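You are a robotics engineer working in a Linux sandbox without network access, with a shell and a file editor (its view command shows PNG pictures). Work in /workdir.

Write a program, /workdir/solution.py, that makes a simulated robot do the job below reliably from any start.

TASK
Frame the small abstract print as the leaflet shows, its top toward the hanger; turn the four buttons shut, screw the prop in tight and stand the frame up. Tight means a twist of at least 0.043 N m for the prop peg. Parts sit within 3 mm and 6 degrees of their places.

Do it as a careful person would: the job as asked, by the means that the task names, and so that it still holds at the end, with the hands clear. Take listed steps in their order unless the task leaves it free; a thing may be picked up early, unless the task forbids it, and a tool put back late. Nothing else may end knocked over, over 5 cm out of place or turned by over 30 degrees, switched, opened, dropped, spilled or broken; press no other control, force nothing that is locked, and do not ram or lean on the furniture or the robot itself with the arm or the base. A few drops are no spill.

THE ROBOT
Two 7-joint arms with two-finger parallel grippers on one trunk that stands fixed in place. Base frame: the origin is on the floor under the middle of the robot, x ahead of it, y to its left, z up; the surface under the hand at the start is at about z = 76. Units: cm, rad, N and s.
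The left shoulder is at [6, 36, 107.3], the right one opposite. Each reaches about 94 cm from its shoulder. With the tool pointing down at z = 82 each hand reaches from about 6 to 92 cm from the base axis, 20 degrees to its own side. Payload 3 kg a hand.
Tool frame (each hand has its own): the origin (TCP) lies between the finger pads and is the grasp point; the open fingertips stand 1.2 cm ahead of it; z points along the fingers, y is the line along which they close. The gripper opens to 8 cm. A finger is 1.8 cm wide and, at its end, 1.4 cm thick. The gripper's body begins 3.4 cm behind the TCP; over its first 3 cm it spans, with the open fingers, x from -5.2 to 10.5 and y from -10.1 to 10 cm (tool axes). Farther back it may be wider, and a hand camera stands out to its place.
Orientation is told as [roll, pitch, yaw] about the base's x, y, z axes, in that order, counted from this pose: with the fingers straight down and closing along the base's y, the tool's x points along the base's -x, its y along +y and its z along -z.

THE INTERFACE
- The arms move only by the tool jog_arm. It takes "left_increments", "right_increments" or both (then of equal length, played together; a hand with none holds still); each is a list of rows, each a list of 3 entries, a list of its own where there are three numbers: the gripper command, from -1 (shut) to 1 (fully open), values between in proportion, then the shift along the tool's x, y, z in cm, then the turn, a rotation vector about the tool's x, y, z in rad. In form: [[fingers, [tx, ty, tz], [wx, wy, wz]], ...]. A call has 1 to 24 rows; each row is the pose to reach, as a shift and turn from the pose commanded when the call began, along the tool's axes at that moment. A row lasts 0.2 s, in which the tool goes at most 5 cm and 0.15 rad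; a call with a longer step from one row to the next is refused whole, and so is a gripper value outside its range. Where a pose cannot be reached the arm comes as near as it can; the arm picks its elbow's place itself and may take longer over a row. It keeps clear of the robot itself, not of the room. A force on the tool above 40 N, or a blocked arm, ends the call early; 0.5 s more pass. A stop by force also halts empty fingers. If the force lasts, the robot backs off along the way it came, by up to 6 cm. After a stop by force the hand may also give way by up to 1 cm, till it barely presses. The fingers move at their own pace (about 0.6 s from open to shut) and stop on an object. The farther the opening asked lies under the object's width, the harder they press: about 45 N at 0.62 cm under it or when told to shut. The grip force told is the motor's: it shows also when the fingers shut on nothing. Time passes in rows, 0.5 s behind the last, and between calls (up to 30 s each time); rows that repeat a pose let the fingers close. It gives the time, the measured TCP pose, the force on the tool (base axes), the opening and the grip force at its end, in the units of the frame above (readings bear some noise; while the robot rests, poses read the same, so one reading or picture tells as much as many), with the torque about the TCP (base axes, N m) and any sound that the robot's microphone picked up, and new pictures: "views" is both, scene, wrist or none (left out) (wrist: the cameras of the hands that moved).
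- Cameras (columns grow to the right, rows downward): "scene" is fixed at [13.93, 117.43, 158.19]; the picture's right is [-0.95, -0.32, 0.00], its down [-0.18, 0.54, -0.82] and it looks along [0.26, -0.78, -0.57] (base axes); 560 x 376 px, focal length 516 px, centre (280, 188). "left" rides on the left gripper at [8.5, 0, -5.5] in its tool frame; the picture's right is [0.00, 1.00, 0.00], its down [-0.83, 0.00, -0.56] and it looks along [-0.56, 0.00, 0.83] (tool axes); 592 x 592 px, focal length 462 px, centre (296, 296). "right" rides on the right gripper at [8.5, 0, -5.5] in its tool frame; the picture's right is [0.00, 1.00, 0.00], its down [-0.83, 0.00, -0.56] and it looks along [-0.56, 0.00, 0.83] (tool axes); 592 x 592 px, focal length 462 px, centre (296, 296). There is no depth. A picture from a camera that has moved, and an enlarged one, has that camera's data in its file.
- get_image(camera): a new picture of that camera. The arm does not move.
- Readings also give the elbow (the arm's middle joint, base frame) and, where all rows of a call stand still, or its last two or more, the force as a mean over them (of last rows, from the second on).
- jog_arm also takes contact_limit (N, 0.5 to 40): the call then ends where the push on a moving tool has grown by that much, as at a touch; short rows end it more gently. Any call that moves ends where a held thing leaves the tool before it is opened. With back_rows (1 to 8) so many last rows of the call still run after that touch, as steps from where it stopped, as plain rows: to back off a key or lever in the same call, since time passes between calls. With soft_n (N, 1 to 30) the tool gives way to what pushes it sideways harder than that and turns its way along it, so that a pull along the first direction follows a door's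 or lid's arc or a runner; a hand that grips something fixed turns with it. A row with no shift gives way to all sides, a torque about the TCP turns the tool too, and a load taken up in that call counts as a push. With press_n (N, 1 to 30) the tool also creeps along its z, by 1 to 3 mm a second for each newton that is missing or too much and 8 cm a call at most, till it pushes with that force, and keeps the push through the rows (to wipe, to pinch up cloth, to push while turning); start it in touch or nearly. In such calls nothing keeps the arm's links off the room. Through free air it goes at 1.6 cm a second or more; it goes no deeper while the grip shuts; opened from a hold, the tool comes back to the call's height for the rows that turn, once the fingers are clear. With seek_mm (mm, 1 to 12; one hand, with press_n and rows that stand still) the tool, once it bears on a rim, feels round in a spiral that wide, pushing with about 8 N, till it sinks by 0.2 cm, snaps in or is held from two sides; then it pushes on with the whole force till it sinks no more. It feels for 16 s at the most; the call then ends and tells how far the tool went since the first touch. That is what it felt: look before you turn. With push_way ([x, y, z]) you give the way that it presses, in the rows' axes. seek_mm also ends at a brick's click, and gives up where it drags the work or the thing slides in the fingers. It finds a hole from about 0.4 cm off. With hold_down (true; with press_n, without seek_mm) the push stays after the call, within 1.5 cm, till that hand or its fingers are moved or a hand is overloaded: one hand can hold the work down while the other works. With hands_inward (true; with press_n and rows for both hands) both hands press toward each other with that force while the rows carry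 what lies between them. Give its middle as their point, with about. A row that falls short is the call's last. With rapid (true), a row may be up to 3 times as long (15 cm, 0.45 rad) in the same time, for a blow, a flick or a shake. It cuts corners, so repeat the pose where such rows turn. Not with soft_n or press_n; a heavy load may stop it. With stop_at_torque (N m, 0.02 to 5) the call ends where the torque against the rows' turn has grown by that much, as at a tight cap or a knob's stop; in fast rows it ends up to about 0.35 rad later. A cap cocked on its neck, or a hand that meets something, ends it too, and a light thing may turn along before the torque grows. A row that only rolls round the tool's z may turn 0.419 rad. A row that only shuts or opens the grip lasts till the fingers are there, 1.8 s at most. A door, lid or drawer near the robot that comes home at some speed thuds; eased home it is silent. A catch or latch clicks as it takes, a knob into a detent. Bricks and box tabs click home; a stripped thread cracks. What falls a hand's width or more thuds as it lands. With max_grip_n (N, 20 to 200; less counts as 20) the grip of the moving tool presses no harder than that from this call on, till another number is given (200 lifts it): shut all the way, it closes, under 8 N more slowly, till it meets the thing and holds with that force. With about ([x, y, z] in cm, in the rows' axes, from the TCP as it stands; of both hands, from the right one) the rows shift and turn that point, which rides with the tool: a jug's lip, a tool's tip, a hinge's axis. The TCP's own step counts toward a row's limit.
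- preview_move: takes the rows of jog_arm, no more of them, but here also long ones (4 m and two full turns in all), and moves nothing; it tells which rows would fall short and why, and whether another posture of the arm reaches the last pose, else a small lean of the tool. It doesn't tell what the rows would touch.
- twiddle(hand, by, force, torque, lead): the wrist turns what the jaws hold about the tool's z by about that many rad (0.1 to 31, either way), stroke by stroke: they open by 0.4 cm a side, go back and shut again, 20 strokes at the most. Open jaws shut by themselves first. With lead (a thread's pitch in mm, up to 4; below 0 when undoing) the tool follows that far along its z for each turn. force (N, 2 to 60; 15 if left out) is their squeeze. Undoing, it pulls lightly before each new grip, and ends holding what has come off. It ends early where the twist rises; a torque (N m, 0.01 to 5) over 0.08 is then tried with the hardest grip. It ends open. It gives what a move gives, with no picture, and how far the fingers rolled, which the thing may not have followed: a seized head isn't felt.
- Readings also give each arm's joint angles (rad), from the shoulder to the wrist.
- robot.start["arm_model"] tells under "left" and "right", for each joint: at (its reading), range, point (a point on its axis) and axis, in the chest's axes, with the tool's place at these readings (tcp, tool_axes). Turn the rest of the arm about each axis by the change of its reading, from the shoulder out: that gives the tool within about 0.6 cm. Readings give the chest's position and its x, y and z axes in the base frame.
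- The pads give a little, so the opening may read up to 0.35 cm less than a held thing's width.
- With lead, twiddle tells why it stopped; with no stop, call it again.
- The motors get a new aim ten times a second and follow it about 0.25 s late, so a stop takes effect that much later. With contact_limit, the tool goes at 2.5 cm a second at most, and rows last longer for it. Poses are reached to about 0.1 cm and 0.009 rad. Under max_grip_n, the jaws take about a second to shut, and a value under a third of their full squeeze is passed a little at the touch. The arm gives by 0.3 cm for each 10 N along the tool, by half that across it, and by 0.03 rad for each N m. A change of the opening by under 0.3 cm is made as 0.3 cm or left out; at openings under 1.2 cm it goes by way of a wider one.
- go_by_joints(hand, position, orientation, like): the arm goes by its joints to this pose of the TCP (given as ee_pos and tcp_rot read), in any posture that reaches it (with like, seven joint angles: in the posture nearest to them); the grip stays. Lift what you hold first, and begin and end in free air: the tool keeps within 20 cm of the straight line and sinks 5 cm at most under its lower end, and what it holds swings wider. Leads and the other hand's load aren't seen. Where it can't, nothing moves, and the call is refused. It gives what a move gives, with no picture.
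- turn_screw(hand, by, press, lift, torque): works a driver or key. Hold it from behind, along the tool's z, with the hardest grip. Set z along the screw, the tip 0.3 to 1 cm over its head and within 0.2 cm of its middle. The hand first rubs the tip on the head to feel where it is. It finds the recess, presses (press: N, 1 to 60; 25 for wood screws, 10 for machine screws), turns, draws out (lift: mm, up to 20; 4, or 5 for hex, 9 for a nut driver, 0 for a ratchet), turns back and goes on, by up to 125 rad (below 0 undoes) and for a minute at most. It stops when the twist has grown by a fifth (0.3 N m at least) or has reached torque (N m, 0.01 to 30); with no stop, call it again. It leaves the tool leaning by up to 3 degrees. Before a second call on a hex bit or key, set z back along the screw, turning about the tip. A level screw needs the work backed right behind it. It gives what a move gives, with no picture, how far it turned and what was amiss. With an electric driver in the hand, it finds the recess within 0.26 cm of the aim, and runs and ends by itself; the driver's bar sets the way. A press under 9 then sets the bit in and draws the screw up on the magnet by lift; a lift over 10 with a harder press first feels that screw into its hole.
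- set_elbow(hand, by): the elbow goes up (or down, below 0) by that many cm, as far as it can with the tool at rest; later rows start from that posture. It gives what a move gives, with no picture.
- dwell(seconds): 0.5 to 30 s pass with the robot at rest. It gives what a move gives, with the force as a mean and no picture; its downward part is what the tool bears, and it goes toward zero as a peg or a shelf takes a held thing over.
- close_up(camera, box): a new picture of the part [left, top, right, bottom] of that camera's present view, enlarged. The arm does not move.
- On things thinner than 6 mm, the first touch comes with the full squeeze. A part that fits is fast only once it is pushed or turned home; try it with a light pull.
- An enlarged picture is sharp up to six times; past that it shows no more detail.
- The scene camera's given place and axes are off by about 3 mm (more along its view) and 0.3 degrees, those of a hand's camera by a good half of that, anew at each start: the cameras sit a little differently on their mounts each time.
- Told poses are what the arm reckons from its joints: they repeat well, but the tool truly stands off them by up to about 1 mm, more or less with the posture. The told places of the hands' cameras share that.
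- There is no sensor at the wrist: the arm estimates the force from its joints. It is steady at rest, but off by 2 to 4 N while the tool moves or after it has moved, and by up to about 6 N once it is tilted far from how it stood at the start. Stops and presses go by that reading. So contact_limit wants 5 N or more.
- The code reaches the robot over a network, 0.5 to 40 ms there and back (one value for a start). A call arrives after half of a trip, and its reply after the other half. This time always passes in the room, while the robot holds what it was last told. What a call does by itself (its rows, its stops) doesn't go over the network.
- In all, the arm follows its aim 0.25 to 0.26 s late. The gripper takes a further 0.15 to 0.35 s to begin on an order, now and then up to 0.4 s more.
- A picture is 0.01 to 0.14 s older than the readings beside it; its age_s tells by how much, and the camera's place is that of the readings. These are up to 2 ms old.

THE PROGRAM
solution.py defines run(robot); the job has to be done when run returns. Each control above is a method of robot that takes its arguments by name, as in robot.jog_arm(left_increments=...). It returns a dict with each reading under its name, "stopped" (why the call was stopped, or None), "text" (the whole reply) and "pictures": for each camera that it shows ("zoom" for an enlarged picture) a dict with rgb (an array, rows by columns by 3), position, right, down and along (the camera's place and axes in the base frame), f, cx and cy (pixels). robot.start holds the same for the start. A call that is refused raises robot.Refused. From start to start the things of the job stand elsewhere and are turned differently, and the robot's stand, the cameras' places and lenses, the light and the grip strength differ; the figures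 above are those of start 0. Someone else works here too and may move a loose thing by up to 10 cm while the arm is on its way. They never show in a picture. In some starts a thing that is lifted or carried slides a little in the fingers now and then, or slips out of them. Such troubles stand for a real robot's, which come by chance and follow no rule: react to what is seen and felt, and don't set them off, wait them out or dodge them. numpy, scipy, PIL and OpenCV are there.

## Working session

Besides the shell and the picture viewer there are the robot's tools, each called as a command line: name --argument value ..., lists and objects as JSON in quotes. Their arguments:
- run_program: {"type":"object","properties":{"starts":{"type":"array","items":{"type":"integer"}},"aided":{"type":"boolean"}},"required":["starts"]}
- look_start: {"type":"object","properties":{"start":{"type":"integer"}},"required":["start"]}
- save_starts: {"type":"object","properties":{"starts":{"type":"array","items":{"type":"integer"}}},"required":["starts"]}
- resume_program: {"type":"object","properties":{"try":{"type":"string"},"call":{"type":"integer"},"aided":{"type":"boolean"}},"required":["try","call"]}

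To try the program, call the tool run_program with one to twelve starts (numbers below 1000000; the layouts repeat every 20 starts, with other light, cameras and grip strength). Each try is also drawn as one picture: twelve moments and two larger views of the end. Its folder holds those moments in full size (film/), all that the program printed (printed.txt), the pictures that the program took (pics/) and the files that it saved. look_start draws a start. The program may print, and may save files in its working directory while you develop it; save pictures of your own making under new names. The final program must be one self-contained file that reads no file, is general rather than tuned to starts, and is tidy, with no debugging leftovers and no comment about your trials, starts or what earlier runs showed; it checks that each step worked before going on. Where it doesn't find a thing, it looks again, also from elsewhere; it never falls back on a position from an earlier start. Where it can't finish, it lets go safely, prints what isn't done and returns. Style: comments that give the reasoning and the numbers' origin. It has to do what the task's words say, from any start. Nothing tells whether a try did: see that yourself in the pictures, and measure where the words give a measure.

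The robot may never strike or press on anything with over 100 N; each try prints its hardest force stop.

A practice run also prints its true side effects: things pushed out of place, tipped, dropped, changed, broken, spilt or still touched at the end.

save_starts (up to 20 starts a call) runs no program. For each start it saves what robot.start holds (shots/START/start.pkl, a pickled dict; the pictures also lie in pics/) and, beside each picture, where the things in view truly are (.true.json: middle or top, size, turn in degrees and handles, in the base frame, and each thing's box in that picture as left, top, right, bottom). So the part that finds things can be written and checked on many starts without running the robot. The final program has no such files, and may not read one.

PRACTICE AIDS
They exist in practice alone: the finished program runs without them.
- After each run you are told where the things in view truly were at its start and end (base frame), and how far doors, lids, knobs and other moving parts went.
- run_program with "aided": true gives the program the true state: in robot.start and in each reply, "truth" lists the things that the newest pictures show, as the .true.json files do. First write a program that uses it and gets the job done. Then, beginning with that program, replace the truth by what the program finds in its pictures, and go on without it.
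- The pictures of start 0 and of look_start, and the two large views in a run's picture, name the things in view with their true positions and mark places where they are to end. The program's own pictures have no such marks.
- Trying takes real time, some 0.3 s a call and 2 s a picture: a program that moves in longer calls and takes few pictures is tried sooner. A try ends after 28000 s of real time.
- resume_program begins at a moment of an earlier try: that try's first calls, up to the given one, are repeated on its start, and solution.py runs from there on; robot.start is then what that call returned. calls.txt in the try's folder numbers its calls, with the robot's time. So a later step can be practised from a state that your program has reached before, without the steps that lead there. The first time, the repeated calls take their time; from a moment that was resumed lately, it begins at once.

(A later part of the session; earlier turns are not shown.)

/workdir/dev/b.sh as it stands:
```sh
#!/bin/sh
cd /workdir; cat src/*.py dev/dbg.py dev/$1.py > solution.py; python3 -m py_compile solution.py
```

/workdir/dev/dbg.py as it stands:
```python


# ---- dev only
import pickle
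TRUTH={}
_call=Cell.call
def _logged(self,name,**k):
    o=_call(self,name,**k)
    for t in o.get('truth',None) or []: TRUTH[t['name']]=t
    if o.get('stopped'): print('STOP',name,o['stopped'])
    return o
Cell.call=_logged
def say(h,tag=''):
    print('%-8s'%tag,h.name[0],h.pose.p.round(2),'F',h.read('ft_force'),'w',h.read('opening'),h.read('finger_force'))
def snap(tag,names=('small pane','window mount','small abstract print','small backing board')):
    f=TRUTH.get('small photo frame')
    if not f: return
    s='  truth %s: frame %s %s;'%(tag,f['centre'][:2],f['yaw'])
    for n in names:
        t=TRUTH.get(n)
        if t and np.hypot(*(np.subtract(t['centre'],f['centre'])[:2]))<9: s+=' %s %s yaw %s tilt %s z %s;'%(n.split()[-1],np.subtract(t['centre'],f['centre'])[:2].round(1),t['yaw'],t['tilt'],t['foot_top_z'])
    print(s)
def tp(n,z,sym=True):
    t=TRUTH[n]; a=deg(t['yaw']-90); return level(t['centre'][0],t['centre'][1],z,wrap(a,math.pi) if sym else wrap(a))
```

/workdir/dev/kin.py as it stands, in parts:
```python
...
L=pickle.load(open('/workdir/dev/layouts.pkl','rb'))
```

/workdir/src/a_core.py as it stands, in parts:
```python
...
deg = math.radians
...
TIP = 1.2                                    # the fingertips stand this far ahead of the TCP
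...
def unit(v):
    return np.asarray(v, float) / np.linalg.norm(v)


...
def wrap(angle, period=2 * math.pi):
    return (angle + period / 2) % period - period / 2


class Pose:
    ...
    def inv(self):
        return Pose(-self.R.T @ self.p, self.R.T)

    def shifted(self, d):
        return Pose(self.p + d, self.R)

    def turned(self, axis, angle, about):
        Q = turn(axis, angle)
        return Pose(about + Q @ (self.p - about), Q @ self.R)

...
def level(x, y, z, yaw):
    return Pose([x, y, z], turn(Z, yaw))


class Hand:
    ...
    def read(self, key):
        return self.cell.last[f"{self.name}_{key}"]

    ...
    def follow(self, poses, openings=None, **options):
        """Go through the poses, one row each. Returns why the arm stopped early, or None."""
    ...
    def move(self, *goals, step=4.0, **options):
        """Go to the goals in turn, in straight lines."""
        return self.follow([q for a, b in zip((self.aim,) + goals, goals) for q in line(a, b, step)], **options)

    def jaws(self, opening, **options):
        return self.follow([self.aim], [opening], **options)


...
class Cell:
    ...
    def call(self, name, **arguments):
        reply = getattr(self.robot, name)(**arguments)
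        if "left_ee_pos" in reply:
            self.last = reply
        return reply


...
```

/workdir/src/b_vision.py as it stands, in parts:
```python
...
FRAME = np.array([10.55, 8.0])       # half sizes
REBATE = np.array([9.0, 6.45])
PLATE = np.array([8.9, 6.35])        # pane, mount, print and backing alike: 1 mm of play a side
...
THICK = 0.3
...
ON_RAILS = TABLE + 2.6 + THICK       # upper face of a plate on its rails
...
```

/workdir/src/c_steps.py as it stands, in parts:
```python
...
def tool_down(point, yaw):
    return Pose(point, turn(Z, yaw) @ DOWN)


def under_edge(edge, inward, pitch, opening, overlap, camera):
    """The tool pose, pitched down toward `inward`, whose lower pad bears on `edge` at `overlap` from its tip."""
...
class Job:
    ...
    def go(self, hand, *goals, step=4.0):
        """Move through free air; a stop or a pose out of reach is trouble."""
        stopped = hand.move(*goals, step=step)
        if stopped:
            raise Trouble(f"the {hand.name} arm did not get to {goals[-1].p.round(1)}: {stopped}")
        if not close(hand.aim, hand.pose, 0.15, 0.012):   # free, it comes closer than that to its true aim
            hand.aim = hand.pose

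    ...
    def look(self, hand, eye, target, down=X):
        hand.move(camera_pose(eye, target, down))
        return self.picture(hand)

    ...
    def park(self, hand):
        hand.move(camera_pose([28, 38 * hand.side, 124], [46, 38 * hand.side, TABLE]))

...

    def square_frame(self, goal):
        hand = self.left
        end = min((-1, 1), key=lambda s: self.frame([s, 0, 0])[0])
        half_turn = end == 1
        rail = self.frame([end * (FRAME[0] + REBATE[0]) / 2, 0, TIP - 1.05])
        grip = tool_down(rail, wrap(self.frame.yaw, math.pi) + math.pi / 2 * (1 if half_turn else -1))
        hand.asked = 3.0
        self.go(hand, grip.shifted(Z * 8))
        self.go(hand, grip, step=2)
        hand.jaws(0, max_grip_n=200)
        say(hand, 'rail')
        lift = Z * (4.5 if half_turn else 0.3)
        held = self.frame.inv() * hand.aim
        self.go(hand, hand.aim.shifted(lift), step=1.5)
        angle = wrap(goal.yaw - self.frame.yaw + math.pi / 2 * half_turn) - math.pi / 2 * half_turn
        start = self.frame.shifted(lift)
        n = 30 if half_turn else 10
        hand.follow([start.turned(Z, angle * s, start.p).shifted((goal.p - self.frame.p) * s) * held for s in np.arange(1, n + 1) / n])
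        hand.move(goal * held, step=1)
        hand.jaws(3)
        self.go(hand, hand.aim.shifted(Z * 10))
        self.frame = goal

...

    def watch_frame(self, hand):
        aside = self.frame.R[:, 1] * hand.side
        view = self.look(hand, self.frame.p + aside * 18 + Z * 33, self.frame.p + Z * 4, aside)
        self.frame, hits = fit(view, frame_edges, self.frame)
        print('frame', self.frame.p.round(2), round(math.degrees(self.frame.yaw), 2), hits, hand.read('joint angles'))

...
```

```bash
cd /workdir; ls dev; for r in 003_start0 004_start0 005_start0 006_start9 007_start9 008_start0 009_start9; do echo "== $r"; cut -c1-200 runs/$r/printed.txt | head -30; done
```

```text
b.sh
base.py
d1.py
d2.py
d3.py
d4.py
data.py
dbg.py
e1.py
e2.py
e3.py
e4.py
e5.py
kin.py
last.sh
layouts.pkl
meas.py
mont.py
v1.py
== 003_start0
 right t 6.4 [51.89, -29.21, 93.57] [0.001, -0.326, 1.569] F [1.4, 0.0, 0.2] T [-0.04, 0.24, 0.16] open 8.0 0.1 q [0.393, -0.028, -0.319, 2.501, 0.499, 0.707, -1.885]
 left t 17.2 [34.89, 16.03, 90.19] [-0.001, -0.326, 0.003] F [1.0, -0.1, -0.2] T [-0.04, 0.46, 0.2] open 8.0 0.0 q [0.094, -0.358, 0.642, 3.033, -0.021, 0.154, 0.756]
  short left [ 7.33 -7.13  6.02] 0.19 clock: 22.2
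left_ee_pos: [35.23, 34.87, 96.89]
left_tcp_rot: [0.003, -0.253, -0.002]
left_ft_force: [1.4, -0.3, 1.9]
left_torque: [-0.07, 0.59, 0.12]
left_opening: 8.0
left_finger_force: 0.1
left_joint angles: [-0.946, -1.721, 1.208, 3.032, 1.41, 1.587, -0.826]
left_elbow: [-6.28, 5.8, 105.51]
left 
 left t 22.2 [35.23, 34.87, 96.89] [0.003, -0.253, -0.002] F [1.4, -0.3, 1.9] T [-0.07, 0.59, 0.12] open 8.0 0.1 q [-0.946, -1.721, 1.208, 3.032, 1.41, 1.587, -0.826]
 left t 31.1 [49.89, 10.55, 104.92] [0.0, -0.972, -1.579] F [0.3, -0.3, -0.9] T [-0.31, 0.24, 0.16] open 8.0 0.0 q [-1.21, -0.726, 1.295, 2.417, 1.644, 1.632, -2.182]
 right t 31.1 [49.89, -8.08, 100.03] [0.002, -0.007, 1.571] F [-0.3, -1.0, -0.1] T [0.03, -0.13, 0.0] open 8.0 0.0 q [0.44, 0.003, 0.126, 2.26, 0.007, 0.876, -1.011]
 right t 37.6 [49.95, -11.98, 100.04] [-0.005, -0.002, -0.001] F [-0.2, -0.8, 2.0] T [0.22, 0.09, 0.1] open 8.0 0.0 q [0.38, -0.051, 0.12, 2.323, 0.002, 0.869, 0.501]
== 004_start0
0 left t 10.6 [47.95, 54.07, 80.53] [-0.52, 0.003, 0.004] F [0.0, -1.1, -1.2] T [0.04, 0.12, 0.27] open 8.0 0.1 q [-0.197, 0.41, -0.325, 2.299, 0.764, 0.902, -1.131]
    small pane {'centre': [48.0, 50.0, 78.7], 'size': [12.7, 17.8, 0.3], 'yaw': -90.0, 'tilt': 0, 'foot_top_z': [78.6, 78.9]}
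    pane board {'centre': [48.0, 42.0, 77.3], 'size': [30.0, 19.0, 2.6], 'yaw': -90.0, 'tilt': 0, 'foot_top_z': [76.0, 78.6]}
1 left t 12.3 [47.98, 52.83, 80.47] [-0.529, 0.002, -0.005] F [0.5, -0.8, -0.7] T [-0.11, 0.35, 0.2] open 8.0 0.0 q [-0.188, 0.401, -0.311, 2.314, 0.777, 0.895, -1.133]
    small pane {'centre': [48.0, 50.0, 78.7], 'size': [12.7, 17.8, 0.3], 'yaw': -90.0, 'tilt': 0, 'foot_top_z': [78.6, 78.9]}
    pane board {'centre': [48.0, 42.0, 77.3], 'size': [30.0, 19.0, 2.6], 'yaw': -90.0, 'tilt': 0, 'foot_top_z': [76.0, 78.6]}
2 left t 14.6 [47.95, 53.06, 83.08] [-0.695, -0.005, -0.002] F [-0.2, 0.2, -3.1] T [-0.37, 0.11, 0.17] open 8.0 0.1 q [-0.264, 0.396, -0.312, 2.253, 0.787, 1.108, -1.161]
    small pane {'centre': [48.0, 49.1, 78.7], 'size': [12.7, 17.8, 0.3], 'yaw': -90.0, 'tilt': 0, 'foot_top_z': [78.6, 78.9]}
    pane board {'centre': [48.0, 42.0, 77.3], 'size': [30.0, 19.0, 2.6], 'yaw': -90.0, 'tilt': 0, 'foot_top_z': [76.0, 78.6]}
3 left t 17.3 [48.09, 52.43, 87.03] [-0.906, 0.0, 0.0] F [1.2, -0.3, -2.4] T [-0.31, 0.41, 0.17] open 8.0 0.0 q [-0.34, 0.398, -0.304, 2.175, 0.806, 1.374, -1.157]
    small pane {'centre': [48.0, 49.1, 78.7], 'size': [12.7, 17.8, 0.3], 'yaw': -90.0, 'tilt': 0, 'foot_top_z': [78.6, 78.9]}
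    pane board {'centre': [48.0, 42.0, 77.3], 'size': [30.0, 19.0, 2.6], 'yaw': -90.0, 'tilt': 0, 'foot_top_z': [76.0, 78.6]}
4 left t 20.8 [47.93, 53.79, 85.6] [-0.908, 0.0, 0.0] F [1.4, -1.0, -1.7] T [-0.29, 0.23, 0.15] open 1.01 0.0 q [-0.361, 0.449, -0.305, 2.14, 0.805, 1.379, -1.185]
    small pane {'centre': [48.0, 49.1, 78.7], 'size': [12.7, 17.8, 0.3], 'yaw': -90.0, 'tilt': 0, 'foot_top_z': [78.6, 78.9]}
    pane board {'centre': [48.0, 42.0, 77.3], 'size': [30.0, 19.0, 2.6], 'yaw': -90.0, 'tilt': 0, 'foot_top_z': [76.0, 78.6]}
5 left t 22.1 [47.93, 53.79, 85.6] [-0.908, 0.0, 0.0] F [1.4, -1.1, -1.7] T [-0.29, 0.24, 0.14] open 0.0 34.9 q [-0.361, 0.449, -0.305, 2.142, 0.805, 1.379, -1.185]
    small pane {'centre': [48.0, 49.1, 78.7], 'size': [12.7, 17.8, 0.3], 'yaw': -90.0, 'tilt': 0, 'foot_top_z': [78.6, 78.9]}
    pane board {'centre': [48.0, 42.0, 77.3], 'size': [30.0, 19.0, 2.6], 'yaw': -90.0, 'tilt': 0, 'foot_top_z': [76.0, 78.6]}
6 left t 24.0 [47.96, 53.81, 91.61] [-0.906, 0.002, 0.0] F [1.1, -1.3, 0.0] T [-0.06, 0.25, -0.11] open 0.0 34.7 q [-0.356, 0.316, -0.323, 2.155, 0.752, 1.45, -1.098]
    small pane {'centre': [48.0, 49.1, 78.7], 'size': [12.7, 17.8, 0.3], 'yaw': -90.0, 'tilt': 0, 'foot_top_z': [78.6, 78.9]}
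    pane board {'centre': [48.0, 42.0, 77.3], 'size': [30.0, 19.0, 2.6], 'yaw': -90.0, 'tilt': 0, 'foot_top_z': [76.0, 78.6]}
7 left t 34.7 [47.97, 53.81, 91.59] [-0.908, 0.0, 0.0] F [1.0, -1.3, 0.0] T [-0.07, 0.25, -0.09] open 0.0 35.3 q [-0.356, 0.318, -0.323, 2.154, 0.752, 1.45, -1.098]
    small pane {'centre': [48.0, 49.1, 78.7], 'size': [12.7, 17.8, 0.3], 'yaw': -90.0, 'tilt': 0, 'foot_top_z': [78.6, 78.9]}
    pane board {'centre': [48.0, 42.0, 77.3], 'size': [30.0, 19.0, 2.6], 'yaw': -90.0, 'tilt': 0, 'foot_top_z': [76.0, 78.6]}
== 005_start0
42_1 left t 7.2 [47.99, 53.73, 81.51] [-0.839, 0.003, -0.004] F [1.3, 0.8, -1.0] T [-0.21, 0.34, 0.28] open 8.0 0.0 q [-0.281, 0.522, -0.356, 2.145, 0.85, 1.285, -1.236]
    small pane {'centre': [48.0, 50.0, 78.7], 'size': [12.7, 17.8, 0.3], 'yaw': -90.0, 'tilt': 0, 'foot_top_z': [78.6, 78.9]}
42_2 left t 9.4 [48.03, 53.47, 84.07] [-0.836, -0.005, 0.003] F [0.4, 0.0, -1.2] T [-0.2, 0.32, 0.07] open 8.0 0.1 q [-0.272, 0.452, -0.367, 2.175, 0.833, 1.297, -1.204]
    small pane {'centre': [48.0, 48.8, 78.7], 'size': [12.7, 17.8, 0.3], 'yaw': -91.0, 'tilt': 0, 'foot_top_z': [78.6, 78.9]}
42_3 left t 13.2 [47.98, 55.22, 81.66] [-0.837, 0.002, -0.002] F [0.2, -0.6, -1.8] T [-0.24, -0.01, 0.34] open 8.0 0.1 q [-0.307, 0.536, -0.358, 2.117, 0.836, 1.304, -1.239]
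    small pane {'centre': [48.0, 48.8, 78.7], 'size': [12.7, 17.8, 0.3], 'yaw': -91.0, 'tilt': 0, 'foot_top_z': [78.6, 78.9]}
46_1 left t 18.0 [48.0, 52.32, 81.54] [-0.759, -0.003, -0.016] F [0.6, -1.6, -1.5] T [-0.21, 0.38, 0.06] open 8.0 0.1 q [-0.218, 0.469, -0.363, 2.215, 0.848, 1.18, -1.222]
    small pane {'centre': [48.0, 48.7, 78.8], 'size': [12.7, 17.8, 0.3], 'yaw': -91.0, 'tilt': 0, 'foot_top_z': [78.6, 78.9]}
46_2 left t 20.2 [48.11, 52.1, 83.77] [-0.771, 0.002, -0.016] F [0.7, -0.8, -1.3] T [-0.15, 0.2, -0.02] open 8.0 0.0 q [-0.215, 0.419, -0.372, 2.222, 0.819, 1.215, -1.182]
    small pane {'centre': [48.0, 47.9, 78.7], 'size': [12.7, 17.8, 0.3], 'yaw': -91.0, 'tilt': 0, 'foot_top_z': [78.6, 78.9]}
46_3 left t 23.9 [48.07, 53.68, 81.47] [-0.768, -0.007, -0.025] F [1.5, -1.0, -1.3] T [-0.15, 0.15, 0.08] open 8.0 0.1 q [-0.246, 0.494, -0.363, 2.178, 0.831, 1.21, -1.236]
    small pane {'centre': [48.0, 47.9, 78.7], 'size': [12.7, 17.8, 0.3], 'yaw': -91.0, 'tilt': 0, 'foot_top_z': [78.6, 78.9]}
50_1 left t 28.8 [48.05, 51.26, 81.29] [-0.696, 0.003, -0.014] F [-0.5, -0.5, -1.9] T [-0.16, 0.1, 0.26] open 8.0 0.0 q [-0.194, 0.435, -0.342, 2.262, 0.838, 1.087, -1.187]
    small pane {'centre': [48.0, 47.9, 78.7], 'size': [12.7, 17.8, 0.3], 'yaw': -91.0, 'tilt': 0, 'foot_top_z': [78.6, 78.9]}
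50_2 left t 30.9 [48.02, 51.02, 83.54] [-0.7, -0.005, -0.021] F [0.3, -0.7, -1.3] T [-0.11, 0.26, 0.0] open 8.0 0.2 q [-0.187, 0.374, -0.351, 2.281, 0.806, 1.11, -1.161]
    small pane {'centre': [48.0, 46.9, 78.7], 'size': [12.7, 17.8, 0.3], 'yaw': -91.0, 'tilt': 0, 'foot_top_z': [78.6, 78.9]}
50_3 left t 34.7 [48.07, 52.64, 81.26] [-0.697, 0.004, -0.014] F [1.4, -0.9, -0.3] T [-0.15, 0.2, 0.15] open 8.0 0.0 q [-0.216, 0.45, -0.346, 2.236, 0.822, 1.107, -1.194]
    small pane {'centre': [48.0, 46.9, 78.7], 'size': [12.7, 17.8, 0.3], 'yaw': -91.0, 'tilt': 0, 'foot_top_z': [78.6, 78.9]}
54_1 left t 39.5 [48.11, 49.97, 81.07] [-0.625, 0.003, -0.019] F [0.5, -0.4, -0.3] T [-0.11, 0.44, 0.17] open 8.0 0.0 q [-0.127, 0.401, -0.351, 2.314, 0.84, 0.993, -1.161]
    small pane {'centre': [48.0, 46.8, 78.8], 'size': [12.7, 17.8, 0.3], 'yaw': -91.0, 'tilt': 0, 'foot_top_z': [78.6, 78.9]}
54_2 left t 41.7 [47.98, 49.84, 83.39] [-0.623, -0.001, -0.012] F [0.2, -0.9, -1.4] T [-0.13, 0.13, -0.03] open 8.0 0.2 q [-0.119, 0.333, -0.367, 2.34, 0.806, 1.007, -1.121]
    small pane {'centre': [48.0, 46.1, 78.7], 'size': [12.7, 17.8, 0.3], 'yaw': -91.0, 'tilt': 0, 'foot_top_z': [78.6, 78.9]}
54_3 left t 45.4 [48.08, 51.53, 80.97] [-0.634, 0.004, -0.012] F [2.0, -1.7, -1.8] T [0.0, 0.1, 0.11] open 8.0 0.0 q [-0.159, 0.422, -0.358, 2.285, 0.829, 1.023, -1.173]
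    small pane {'centre': [48.0, 46.1, 78.7], 'size': [12.7, 17.8, 0.3], 'yaw': -91.0, 'tilt': 0, 'foot_top_z': [78.6, 78.9]}
== 006_start9
 left t 10.4 [59.64, 39.87, 81.62] [-0.838, 0.003, 1.663] F [-2.8, 1.3, -0.1] T [-0.12, -0.45, -0.06] open 8.0 0.0 q [0.899, 0.639, -0.848, 2.313, 2.834, 0.461, -0.782]
small pane 0 [59.64, 39.89, 81.62] ([66.0, 40.4, 78.7], -85.0, 0, [78.6, 78.9])
small pane 1 [59.59, 39.84, 82.0] ([66.1, 40.4, 78.8], -85.0, 0, [78.6, 79.0])
small pane 2 [59.63, 39.73, 82.26] ([66.2, 40.4, 78.9], -85.0, 1, [78.6, 79.2])
small pane 3 [59.65, 39.93, 82.52] ([66.4, 40.5, 78.9], -85.0, 2, [78.5, 79.4])
small pane 4 [59.67, 39.81, 82.87] ([66.5, 40.4, 79.0], -85.0, 2, [78.5, 79.6])
small pane 5 [59.63, 39.82, 83.09] ([66.6, 40.5, 78.7], -85.0, 0, [78.6, 78.9])
small pane 6 [59.61, 39.88, 83.42] ([66.6, 40.5, 78.7], -85.0, 0, [78.6, 78.9])
small pane 7 [59.63, 39.85, 83.74] ([66.6, 40.5, 78.7], -85.0, 0, [78.6, 78.9])
free left t 29.2 [62.48, 40.13, 80.38] [0.0, -0.003, 0.002] F [-0.4, 0.7, -1.9] T [-0.22, 0.01, -0.03] open 0.0 27.6 q [2.328, -0.67, -2.426, 2.103, -0.75, 0.639, 0.428]
  short left [0.04 0.07 0.76] 0.007 clock: 30.8
left_ee_pos: [62.55, 40.16, 80.26]
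left_tcp_rot: [0.002, -0.005, 0.004]
left_ft_force: [-5.0, 1.8, 15.0]
left_torque: [-0.3, 0.05, 0.0]
left_opening: 0.0
left_finger_force: 27.3
left_joint angles: [2.332, -0.675, -2.429, 2.1, -0.757, 0.635, 0.435]
left_elbow: [26.89, 50.07, 128.09]
right
press left t 30.8 [62.55, 40.16, 80.26] [0.002, -0.005, 0.004] F [-5.0, 1.8, 15.0] T [-0.3, 0.05, 0.0] open 0.0 27.3 q [2.332, -0.675, -2.429, 2.1, -0.757, 0.635, 0.435]
drag left t 31.9 [62.54, 40.15, 80.26] [0.002, -0.01, 0.003] F [2.1, 2.3, 14.9] T [-0.28, 0.0, -0.01] open 0.0 27.5 q [2.33, -0.672, -2.431, 2.103, -0.763, 0.628, 0.436]
drag left t 33.0 [62.27, 40.13, 80.23] [0.001, -0.014, 0.003] F [5.6, 1.1, 13.2] T [-0.21, 0.14, 0.01] open 0.0 27.8 q [2.325, -0.667, -2.429, 2.115, -0.766, 0.62, 0.442]
drag left t 34.1 [61.86, 40.12, 80.22] [0.001, -0.014, 0.003] F [2.7, 1.3, 14.5] T [-0.24, 0.06, -0.03] open 0.0 27.7 q [2.318, -0.66, -2.428, 2.129, -0.768, 0.613, 0.445]
dwell left t 36.6 [61.82, 40.12, 80.22] [0.002, -0.012, 0.004] F [2.0, 1.4, 14.0] T [-0.23, 0.07, -0.02] open 0.0 27.7 q [2.318, -0.66, -2.428, 2.131, -0.768, 0.614, 0.443]
  short left [-0.19 -0.01 -0.75] 0.011 clock: 37.9
left_ee_pos: [61.63, 40.11, 80.97]
left_tcp_rot: [0.004, 0.009, -0.005]
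left_ft_force: [-0.4, 1.2, -2.2]
left_torque: [-0.29, 0.0, -0.05]
== 007_start9
42 0.8 3 in [60.2, -13.8, 81.61] ([66.4, -13.5, 78.7], -87.0, 0, [78.6, 78.9])
   up [60.19, -13.87, 82.38] ([66.6, -13.5, 79.0], -86.0, 2, [78.5, 79.5])
   dwell [60.19, -13.88, 82.37] ([66.6, -13.5, 79.0], -86.0, 2, [78.5, 79.5])
   dwell [60.19, -13.88, 82.37] ([66.6, -13.5, 79.0], -87.0, 2, [78.5, 79.5])
42 2.0 1 in [60.52, -13.81, 81.56] ([66.7, -13.5, 78.7], -87.0, 0, [78.6, 78.9])
   up [60.4, -13.86, 83.62] ([66.9, -13.5, 79.5], -87.0, 7, [78.3, 80.7])
   dwell [60.4, -13.86, 83.62] ([66.9, -13.5, 79.5], -87.0, 6, [78.3, 80.6])
   dwell [60.4, -13.86, 83.62] ([66.9, -13.5, 79.5], -87.0, 6, [78.3, 80.6])
  short right [0.33 0.06 0.28] 0.009
  short right [-0.31 -0.08 -0.69] 0.004
32 0.8 3 in [59.6, -13.81, 82.01] ([66.4, -13.5, 78.8], -87.0, 0, [78.6, 78.9])
   up [59.64, -13.95, 82.77] ([66.5, -13.5, 79.1], -87.0, 3, [78.5, 79.6])
   dwell [59.63, -13.94, 82.79] ([66.5, -13.5, 79.1], -87.0, 3, [78.5, 79.6])
   dwell [59.63, -13.94, 82.79] ([66.5, -13.5, 79.1], -87.0, 3, [78.5, 79.6])
32 2.5 8 in [59.87, -13.9, 81.95] ([66.6, -13.5, 78.7], -87.0, 0, [78.6, 78.9])
   up [59.78, -13.85, 84.51] ([66.8, -13.4, 79.7], -87.0, 9, [78.3, 81.2])
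   dwell [59.79, -13.85, 84.51] ([66.8, -13.4, 79.7], -87.0, 8, [78.3, 81.2])
   dwell [59.79, -13.85, 84.51] ([66.8, -13.4, 79.7], -87.0, 8, [78.3, 81.2])
  short right [ 0.31 -0.    0.27] 0.01
  short right [-0.22 -0.07 -0.58] 0.012
24 2.5 8 in [59.32, -13.87, 82.24] ([66.5, -13.5, 78.7], -87.0, 0, [78.6, 78.9])
   up [59.14, -13.86, 84.74] ([66.7, -13.4, 79.8], -87.0, 8, [78.3, 81.2])
   dwell [59.15, -13.86, 84.74] ([66.7, -13.4, 79.8], -87.0, 8, [78.3, 81.2])
   dwell [59.15, -13.86, 84.74] ([66.7, -13.4, 79.8], -87.0, 8, [78.3, 81.2])
  short right [0.06 0.01 0.31] 0.005
  short right [0.27 0.02 0.28] 0.008
  short right [-0.27  0.02 -0.51] 0.012
== 008_start0
a left t 9.7 [45.8, -2.43, 79.56] [-0.386, 0.0, 0.016] F [1.6, 0.8, -0.8] T [-0.16, 0.55, 0.18] open 4.7 0.1 q [0.271, 0.543, 0.494, 2.316, 0.508, 0.098, 0.188]
     ([45.9, -6.7, 78.7], -89.0, 0, [78.6, 78.9])
b left t 14.6 [45.94, -2.04, 80.0] [-0.386, 0.0, 0.026] F [1.3, 1.4, 12.2] T [-0.11, 0.37, 0.15] open 0.0 18.8 q [0.26, 0.527, 0.497, 2.325, 0.513, 0.105, 0.188]
     ([46.1, -8.8, 78.7], -90.0, 0, [78.6, 78.9])
c left t 16.4 [45.72, -1.29, 81.01] [-0.518, -0.003, 0.016] F [1.2, -1.0, -1.0] T [-0.02, 0.32, -0.09] open 0.0 18.7 q [-0.07, 0.607, 0.801, 2.381, 0.578, 0.005, 0.005]
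     ([46.0, -8.7, 78.7], -89.0, 0, [78.6, 78.9])
d left t 18.2 [45.85, -1.97, 84.13] [-0.676, 0.0, 0.018] F [0.7, 0.9, -1.2] T [-0.24, 0.27, 0.06] open 0.0 18.9 q [-0.349, 0.716, 1.061, 2.416, 0.585, -0.044, -0.103]
     ([46.0, -8.7, 78.7], -89.0, 0, [78.6, 78.9])
e left t 20.0 [45.78, -3.21, 86.41] [-0.838, 0.002, 0.017] F [0.5, -0.7, -1.1] T [-0.13, 0.17, 0.08] open 0.0 18.3 q [-0.515, 0.897, 1.216, 2.435, 0.539, -0.11, -0.178]
     ([46.0, -8.7, 78.7], -89.0, 0, [78.6, 78.9])
f left t 22.3 [45.73, -3.24, 91.33] [-0.838, 0.004, 0.019] F [1.4, -1.1, -0.3] T [-0.15, 0.43, 0.04] open 0.0 18.7 q [-0.599, 0.761, 1.328, 2.461, 0.578, -0.021, -0.101]
     ([46.0, -8.7, 78.7], -89.0, 0, [78.6, 78.9])
in tool [-0.22  5.73 12.51]
    small abstract print {'centre': [46.0, -8.7, 78.7], 'size': [12.7, 17.8, 0.3], 'yaw': -89.0, 'tilt': 0, 'foot_top_z': [78.6, 78.9]}
    print board {'centre': [48.5, -14.7, 77.6], 'size': [30.0, 24.0, 3.2], 'yaw': -89.0, 'tilt': 0, 'foot_top_z': [76.0, 79.2]}
    sand abstract print {'centre': [80.7, -8.3, 76.0]}
    kitten print {'centre': [80.9, -8.1, 76.1]}
    rust abstract print {'centre': [81.1, -8.0, 76.1]}
    small photo frame {'centre': [51.3, 15.8, 77.1], 'size': [16.0, 21.1, 2.3], 'yaw': 83.0, 'tilt': 0, 'foot_top_z': [76.0, 78.3]}
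== 009_start9
35 wp 1.21 in [58.13, -13.93, 79.45] ([66.5, -13.5, 78.7], 0, [78.6, 78.9])
   cmd 1.76 open 1.77 0.4 [58.13, -13.91, 79.45] [1.5, 2.6, 1.6] ([66.6, -13.5, 78.8], 0, [78.6, 79.0])
   cmd 1.41 open 1.38 0.2 [58.12, -13.91, 79.45] [1.4, 2.6, 1.6] ([66.8, -13.5, 78.8], 1, [78.6, 79.1])
   cmd 1.06 open 1.07 0.1 [58.12, -13.91, 79.45] [1.4, 2.6, 1.7] ([66.9, -13.5, 78.9], 1, [78.6, 79.2])
   cmd 0.71 open 0.91 23.5 [58.16, -13.9, 79.5] [-0.2, 3.1, 1.8] ([66.9, -13.5, 78.9], 1, [78.5, 79.3])
   cmd 0.36 open 0.91 23.8 [58.16, -13.9, 79.48] [0.3, 3.3, 1.9] ([66.9, -13.5, 78.9], 1, [78.5, 79.2])
   cmd 0.01 open 0.89 28.0 [58.15, -13.91, 79.52] [0.5, 3.7, 1.3] ([66.9, -13.5, 78.9], 1, [78.5, 79.3])
  short right [ 0.05 -0.02  0.3 ] 0.011
  short right [ 0.3  -0.01  0.27] 0.007
  short right [-0.23 -0.05 -0.59] 0.011
45 wp 1.62 in [58.23, -14.07, 79.47] ([66.3, -13.5, 78.7], 0, [78.6, 78.9])
   cmd 2.17 open 2.15 0.3 [58.22, -14.07, 79.47] [1.2, 2.8, 0.0] ([66.4, -13.5, 78.8], 0, [78.6, 78.9])
   cmd 1.82 open 1.85 0.3 [58.22, -14.08, 79.47] [1.2, 2.8, 0.0] ([66.6, -13.5, 78.8], 0, [78.6, 79.0])
   cmd 1.47 open 1.45 0.1 [58.22, -14.07, 79.47] [1.1, 2.8, 0.0] ([66.8, -13.4, 78.8], 0, [78.6, 79.0])
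STOPPED jog_arm stopped in row 1 (right hand): the held thing left the tool; the commanded pose is now the measured one
   cmd 1.12 open 1.03 35.0 [58.24, -14.01, 79.78] [1.3, 1.2, 3.7] ([66.9, -13.4, 79.0], 2, [78.5, 79.4])
   cmd 0.77 open 1.07 21.1 [58.27, -13.97, 79.67] [0.9, 3.6, 2.7] ([67.0, -13.4, 78.9], 1, [78.5, 79.3])
   cmd 0.42 open 1.03 23.0 [58.3, -13.95, 79.72] [2.6, 3.5, 1.6] ([67.0, -13.4, 78.9], 2, [78.5, 79.4])
  short right [ 0.1  -0.04  0.3 ] 0.003
  short right [0.24 0.05 0.28] 0.008
  short right [-0.23 -0.04 -0.66] 0.008
55 wp 2.24 in [58.65, -13.92, 79.53] ([66.3, -13.4, 78.7], 0, [78.6, 78.9])
   cmd 2.79 open 2.77 0.0 [58.66, -13.92, 79.53] [-1.4, 4.3, -0.2] ([66.5, -13.4, 78.7], 0, [78.6, 78.9])
   cmd 2.44 open 2.48 0.1 [58.66, -13.92, 79.53] [-1.4, 4.3, -0.2] ([66.7, -13.3, 78.7], 0, [78.6, 78.9])
   cmd 2.09 open 2.07 0.2 [58.66, -13.92, 79.53] [-1.3, 4.2, -0.2] ([66.9, -13.3, 78.7], 0, [78.6, 78.9])
   cmd 1.74 open 1.77 0.1 [58.66, -13.92, 79.53] [-1.4, 4.2, -0.2] ([67.2, -13.3, 78.7], 0, [78.6, 78.9])
   cmd 1.39 open 1.44 2.6 [58.67, -13.92, 79.55] [-1.5, 4.2, 0.0] ([67.3, -13.3, 78.8], 0, [78.6, 79.0])
   cmd 1.04 open 1.33 11.7 [58.68, -13.95, 79.57] [-1.1, 3.5, -0.1] ([67.3, -13.3, 78.8], 0, [78.6, 79.0])
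  short right [0.29 0.01 0.27] 0.011
  short right [-0.37  0.03 -0.55] 0.005
```

```bash
cd /workdir; cat dev/kin.py; python3 - <<'E'
import sys; sys.path.insert(0,'dev')
from kin import *
for s in range(20):
    l=L[s]
    print(s,' '.join('%s(%.0f,%.0f,%d)'%(n.split()[-1][:5],*l[n]['centre'][:2],l[n].get('yaw',0)) for n in ('small pane','window mount','small photo frame','small abstract print','small backing board','prop peg') if n in l))
E
```

```text
import pickle, numpy as np, math
from scipy.spatial.transform import Rotation as Rot
exec(open('/workdir/dev/base.py').read())
S0=pickle.load(open('/workdir/shots/0/start.pkl','rb'))
def rodr(a,t):
    K=np.array([[0,-a[2],a[1]],[a[2],0,-a[0]],[-a[1],a[0],0]]); return np.eye(3)+math.sin(t)*K+(1-math.cos(t))*K@K
class Arm:
    def __init__(s,h,S=S0):
        m=S['arm_model'][h]; s.at=np.array(m['at']); s.rg=np.array(m['range']); s.pt=np.array(m['point'])+S['chest position']
        s.ax=np.array(m['axis']); s.ax/=np.linalg.norm(s.ax,axis=1)[:,None]; s.tcp=np.array(m['tcp'])+S['chest position']; s.R=np.array(m['tool_axes']).T
    def fk(s,q):
        R=np.eye(3); t=np.zeros(3); P=[];A=[]
        for i in range(7):
            p=R@s.pt[i]+t; a=R@s.ax[i]; P.append(p);A.append(a)
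            Q=rodr(a,q[i]-s.at[i]); R=Q@R; t=Q@(t-p)+p
        return R@s.tcp+t, R@s.R, np.array(P), np.array(A)
    def ik(s,p,R,q,it=60,ref=None):
        q=np.array(q,float)
        for _ in range(it):
            p1,R1,P,A=s.fk(q)
            e=np.r_[(p-p1)/30, Rot.from_matrix(R@R1.T).as_rotvec()]
            if np.linalg.norm(e)<1e-3 and ref is None: break
            J=np.vstack([np.cross(A,p1-P).T/30, A.T])
            Ji=J.T@np.linalg.inv(J@J.T+1e-3*np.eye(6))
            dq=Ji@e
            if ref is not None: dq+= (np.eye(7)-Ji@J)@(ref-q)*0.2
            n=np.abs(dq).max(); q=np.clip(q+dq*min(1,0.4/max(n,1e-9)),s.rg[:,0],s.rg[:,1])
        p1,R1,_,_=s.fk(q)
        return q, np.linalg.norm(p-p1)+30*np.linalg.norm(Rot.from_matrix(R@R1.T).as_rotvec())
    def margin(s,q): return np.minimum(q-s.rg[:,0],s.rg[:,1]-q).min()
    def best(s,p,R,n=12,seed=0):
        rng=np.random.default_rng(seed); out=[]
        for k in range(n):
            q0=np.array([rng.uniform(-1,1),rng.uniform(-.3,.8),rng.uniform(-1,1),2,rng.uniform(-1,1),1,rng.uniform(-3.4,1.9)])
            q,e=s.ik(p,R,q0)
            if e<0.2: out.append((s.margin(q),q))
        return sorted(out,key=lambda a:-a[0])
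AL,AR=Arm('left'),Arm('right')
L=pickle.load(open('/workdir/dev/layouts.pkl','rb'))
0 pane(48,50,-90) mount(48,34,-90) frame(51,16,83) print(46,-7,-89) board(46,-23,91) peg(59,-14,-89)
1 pane(36,41,-88) mount(37,25,-88) frame(43,6,80) print(37,-14,-89) board(37,-30,91) peg(50,-22,-89)
2 pane(50,52,-89) mount(51,36,-89) frame(61,18,89) print(52,-5,-95) board(51,-21,85) peg(64,-14,-95)
3 pane(57,39,-92) mount(57,23,-92) frame(66,5,91) print(57,-18,-90) board(57,-34,90) peg(70,-26,-90)
4 pane(38,37,-89) mount(38,21,-89) frame(39,1,-89) print(37,-19,-89) board(38,-34,92) peg(50,-26,-88)
5 pane(46,53,-92) mount(46,37,-92) frame(53,20,90) print(46,2,-88) board(47,-14,92) peg(59,-5,-87)
6 pane(48,52,-95) mount(46,36,-95) frame(55,16,89) print(46,-4,-89) board(47,-20,91) peg(59,-11,-89)
7 pane(47,40,-89) mount(48,24,-89) frame(50,4,94) print(46,-13,-90) board(46,-29,90) peg(59,-21,-90)
8 pane(42,42,-91) mount(41,26,-91) frame(56,5,-89) print(41,-19,-89) board(41,-35,91) peg(54,-26,-89)
9 pane(66,40,-85) mount(67,24,-85) frame(74,6,87) print(66,-14,-87) board(67,-29,93) peg(80,-21,-87)
10 pane(53,38,-90) mount(53,22,-90) frame(60,2,92) print(51,-19,-89) board(51,-35,91) peg(64,-27,-89)
11 pane(41,37,-87) mount(42,21,-87) frame(50,2,97) print(41,-22,-92) board(41,-38,88) peg(54,-30,-92)
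12 pane(32,51,-90) mount(32,35,-90) frame(37,17,89) print(31,-4,-92) board(30,-20,88) peg(44,-13,-92)
13 pane(32,48,-91) mount(32,32,-91) frame(36,12,75) print(32,-13,-90) board(32,-29,90) peg(44,-21,-90)
14 pane(46,43,-87) mount(47,27,-87) frame(61,6,-95) print(47,-15,-89) board(48,-31,91) peg(60,-22,-88)
15 pane(52,45,-88) mount(53,29,-88) frame(59,10,85) print(51,-10,-87) board(52,-26,93) peg(64,-18,-87)
16 pane(46,53,-87) mount(47,37,-87) frame(56,17,90) print(46,0,-89) board(46,-16,91) peg(58,-8,-89)
17 pane(31,35,-91) mount(30,19,-91) frame(32,2,-87) print(32,-16,-92) board(31,-32,88) peg(44,-24,-92)
18 pane(41,48,-86) mount(42,32,-86) frame(52,8,82) print(41,-11,-89) board(41,-27,91) peg(54,-19,-89)
19 pane(37,38,-95) mount(36,22,-95) frame(52,4,-84) print(36,-20,-90) board(37,-36,90) peg(49,-28,-90)
```

```bash
cd /workdir; python3 - <<'E'
import sys; sys.path.insert(0,'dev')
from kin import *
import matplotlib
E
python3 - <<'E'
import sys; sys.path.insert(0,'/workdir/dev')
from kin import *
import cv2
ims=[]
for s in range(20):
    l=L[s]; im=np.full((300,400,3),255,np.uint8)
    x0=l['small abstract print']['centre'][0]
    P=lambda x,y:(int(200-(y-8)*3),int(260-(x-x0)*3))
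    for n,t in l.items():
        if 'corners' in t: c=[p[:2] for p in t['corners']]
        elif 'size' in t:
            a=math.radians(t['yaw']); sx,sy=t['size'][:2]
            if t.get('tilt',0)>60: sx,sy=t['size'][2],t['size'][0]
            u=np.array([math.cos(a),math.sin(a)]); v=np.array([-u[1],u[0]])
            c=[np.array(t['centre'][:2])+u*sx/2*i+v*sy/2*j for i,j in((1,1),(1,-1),(-1,-1),(-1,1))]
        else: continue
        own=n.startswith('small') or n in('window mount','prop peg','pane board','print board')
        cv2.polylines(im,[np.array([P(*p) for p in c])],True,(0,0,0) if own else (0,0,255),1)
        if not own: cv2.putText(im,n.split()[-1][:7],P(*t['centre'][:2]),0,0.35,(160,0,0),1)
    ym=(l['window mount']['centre'][1]+l['small abstract print']['centre'][1])/2
    cv2.rectangle(im,P(x0+13.5-10.55,ym-8),P(x0+13.5+10.55,ym+8),(0,180,0),1)
    cv2.putText(im,'%d x%d'%(s,x0),(5,15),0,0.5,(0,0,0),1); ims.append(im[60:])
    cv2.putText(ims[-1],'%d x%d'%(s,x0),(5,15),0,0.5,(0,0,0),1)
cv2.imwrite('/workdir/dev/lay.png',np.vstack([np.hstack(ims[i*4:i*4+4]) for i in range(5)]))
print(sorted(set(n for s in range(20) for n in L[s])))
E
```

```text
['checked cloth', 'desk lamp', 'dry-wipe marker', 'framing leaflet', 'kitten print', 'left table drawer', 'lower left turn button', 'lower right turn button', 'marker cap', 'pane board', 'print board', 'prop peg', 'right table drawer', 'rust abstract print', 'sand abstract print', 'small abstract print', 'small backing board', 'small pane', 'small photo frame', 'spray bottle', 'spray bottle trigger', 'tumbler', 'upper left turn button', 'upper right turn button', 'window mount']Traceback (most recent call last):
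  File "<stdin>", line 3, in <module>
ModuleNotFoundError: No module named 'matplotlib'
```

View /workdir/dev/lay.png

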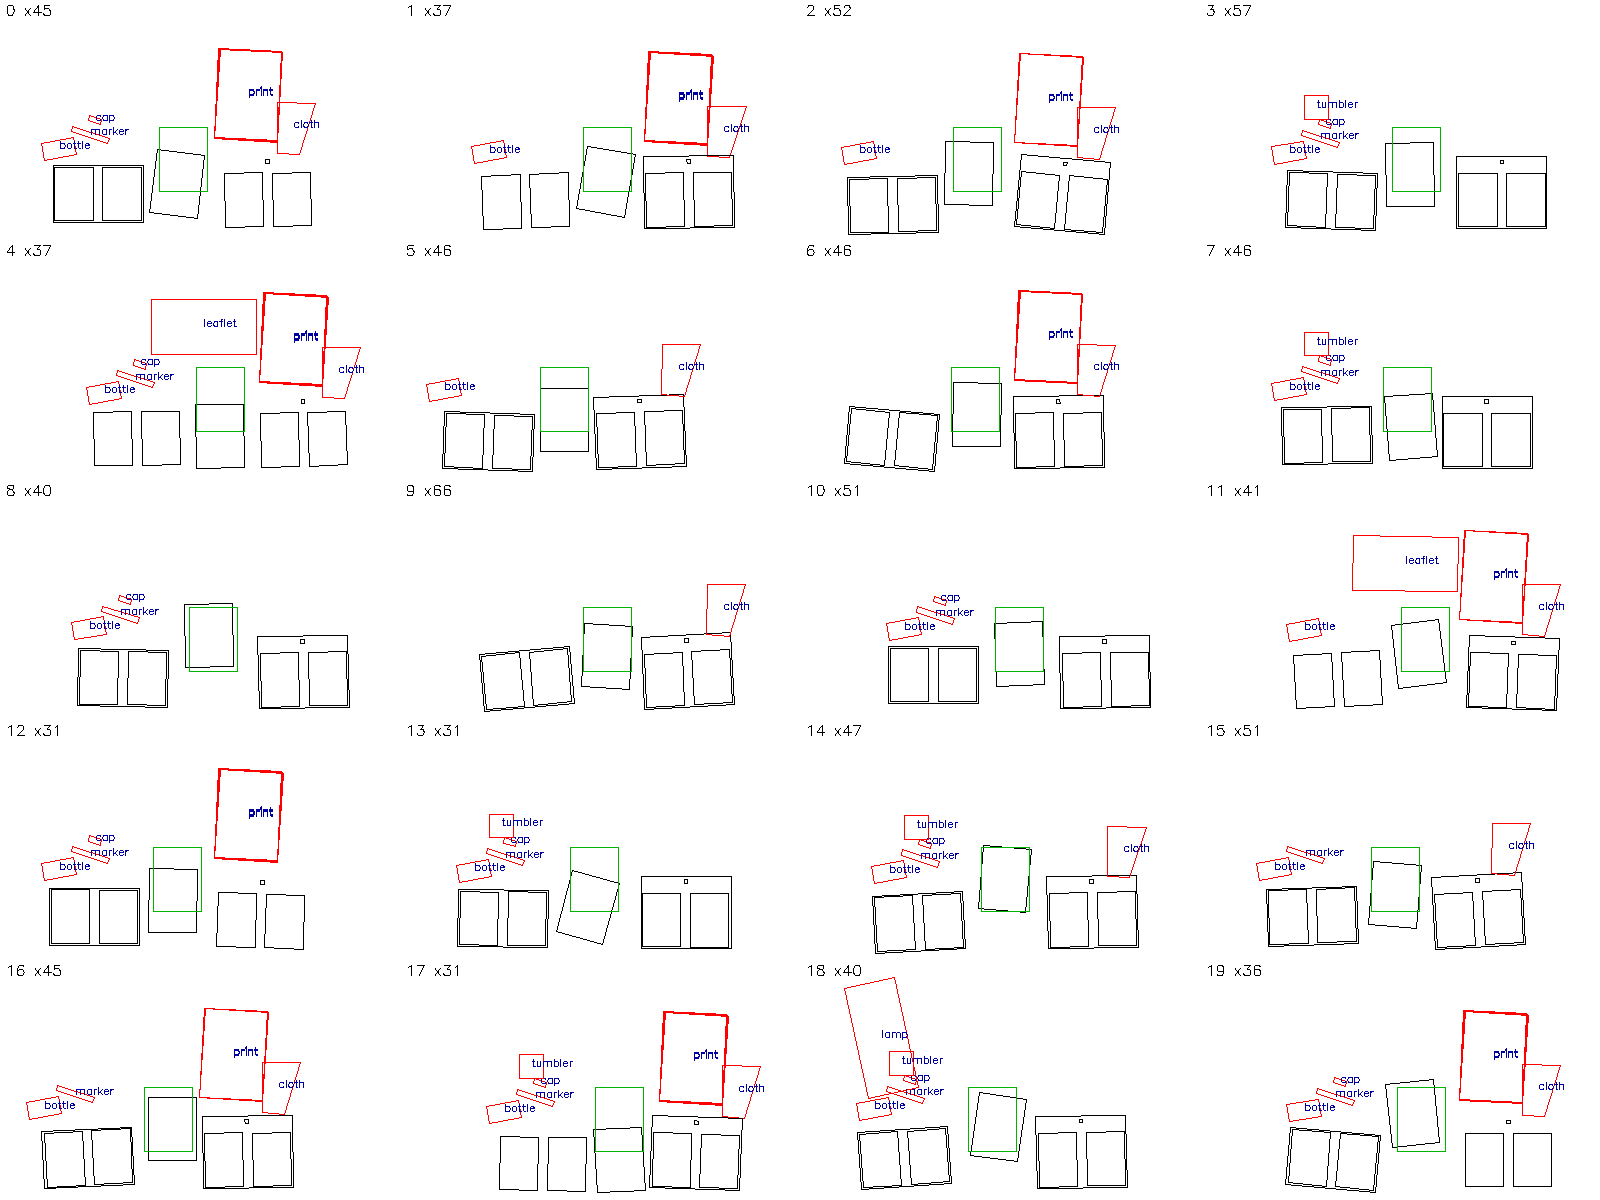

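```bash
cd /workdir; python3 - <<'E'
s=open('src/c_steps.py').read()
a=s.index("    def square_frame"); b=s.index("    def watch_frame")
new='''    def move_frame(self, hand, goal):
        end = min((-1, 1), key=lambda s: self.frame([s, 0, 0])[0])
        half_turn = end == 1
        rail = self.frame([end * (FRAME[0] + REBATE[0]) / 2, 0, TIP - 1.05])
        grip = tool_down(rail, wrap(self.frame.yaw, math.pi) + hand.side * math.pi / 2 * (1 if half_turn else -1))
        hand.asked = 3.0
        self.go(hand, grip.shifted(Z * 8))
        self.go(hand, grip, step=2)
        hand.jaws(0, max_grip_n=200)
        say(hand, 'rail')
        lift = Z * (4.5 if half_turn else 0.3)
        held = self.frame.inv() * hand.aim
        self.go(hand, hand.aim.shifted(lift), step=1.5)
        angle = wrap(goal.yaw - self.frame.yaw + math.pi / 2 * half_turn) - math.pi / 2 * half_turn
        start = self.frame.shifted(lift)
        n = 30 if half_turn else 10
        hand.follow([start.turned(Z, angle * s, start.p).shifted((goal.p - self.frame.p) * s) * held for s in np.arange(1, n + 1) / n])
        hand.move(goal * held, step=1)
        hand.jaws(3)
        self.go(hand, hand.aim.shifted(Z * 10))
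        self.frame = goal

    def scoop(self, hand, plate, camera, pitch=deg(38), overlap=1.1):
        inward = -plate.R[:, 1]
        edge = plate([0, PLATE[1], -THICK - 0.12])
        under = under_edge(edge, inward, pitch, 8, overlap, camera)
        back = -under.R[:, 2]
        hand.asked = 8
        if camera @ X > 0 and hand.aim.R[0, 0] < 0:
            self.go(hand, tool_down(under.p + Z * 16, -math.pi / 2))
        self.go(hand, under.shifted(back * 3 + Z * 8), under.shifted(back * 3))
        hand.follow([under.shifted(back * d) for d in (2, 1.2, 0.6, 0.2, 0)])
        say(hand, 'under')
        hand.jaws(0, max_grip_n=200)
        say(hand, 'shut')
        pivot = plate([0, -5, -THICK])
        up = under.R[:, 1] * np.sign(under.R[2, 1])
        rise = (pivot - under.p) @ up
        hand.move(under.shifted(up * rise), under.shifted(up * rise + Z * 5), step=1)
        say(hand, 'lifted')
        return under, up * rise

'''
open('src/c_steps.py','w').write(s[:a]+new+s[b:])
E
cat > dev/d5.py <<'E'
def st(j,h,name,tag):
    o=j.cell.call('get_image',camera=h.name)
    t=TRUTH[name]; p=h.pose; c=np.array(t['centre']); a=deg(t['tilt'])
    u=unit(p.R[:,2]*[1,1,0]); e=c-6.35*(u*math.cos(a)-Z*math.sin(a))
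    q=p.inv()(e)
    print('RES %-10s w %.2f tilt %d ov %.2f c %s yaw %s'%(tag,h.read('opening'),t['tilt'],1.2-q[2],c,t['yaw']))
def trial(j,name,cam,pitch,home):
    L=j.left
    plate=tp(name,ON_RAILS)
    under,rise=j.scoop(L,plate,cam,deg(pitch))
    st(j,L,name,'%s %d'%(name[-5:],pitch))
    if L.read('opening')>0.1:
        d=(home.p-plate.p)*[1,1,0]+plate.R[:,1]*2.0
        L.move(under.shifted(rise+d),under.shifted(d),step=1)
    L.jaws(8)
    L.move(L.aim.shifted(-under.R[:,2]*3),step=1)
    L.move(L.aim.shifted(Z*10)); j.cell.call('get_image',camera='left')
    now=tp(name,ON_RAILS); print('   after',(now.p-home.p).round(1),TRUTH[name]['tilt'])
    return np.linalg.norm(now.p-home.p)<2.6 and TRUTH[name]['tilt']<2
def run(robot):
    j=Job(robot); L,R=j.left,j.right
    j.park(R); j.look(R,[28,-17,128],[46,-17,78]); j.look(L,[28,33,128],[46,33,78]); j.park(R)
    j.frame=tp('small photo frame',78.2,False)
    pane,mount,prt,back=[tp(n,ON_RAILS) for n in('small pane','window mount','small abstract print','small backing board')]
    global say; say0=say; say=lambda h,t: t=='shut' and say0(h,t)
    j.move_frame(L,level(prt.p[0]+13.5,(prt.p[1]+mount.p[1])/2,78.2,0))
    j.park(L)
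    for pitch in (38,38,42,46):
        if not trial(j,'small pane',-X,pitch,pane): break
    j.park(L)
    for pitch in (38,38,42,46):
        if not trial(j,'small abstract print',X,pitch,prt): break
E
sh dev/b.sh d5
```

```text
(no output)
```

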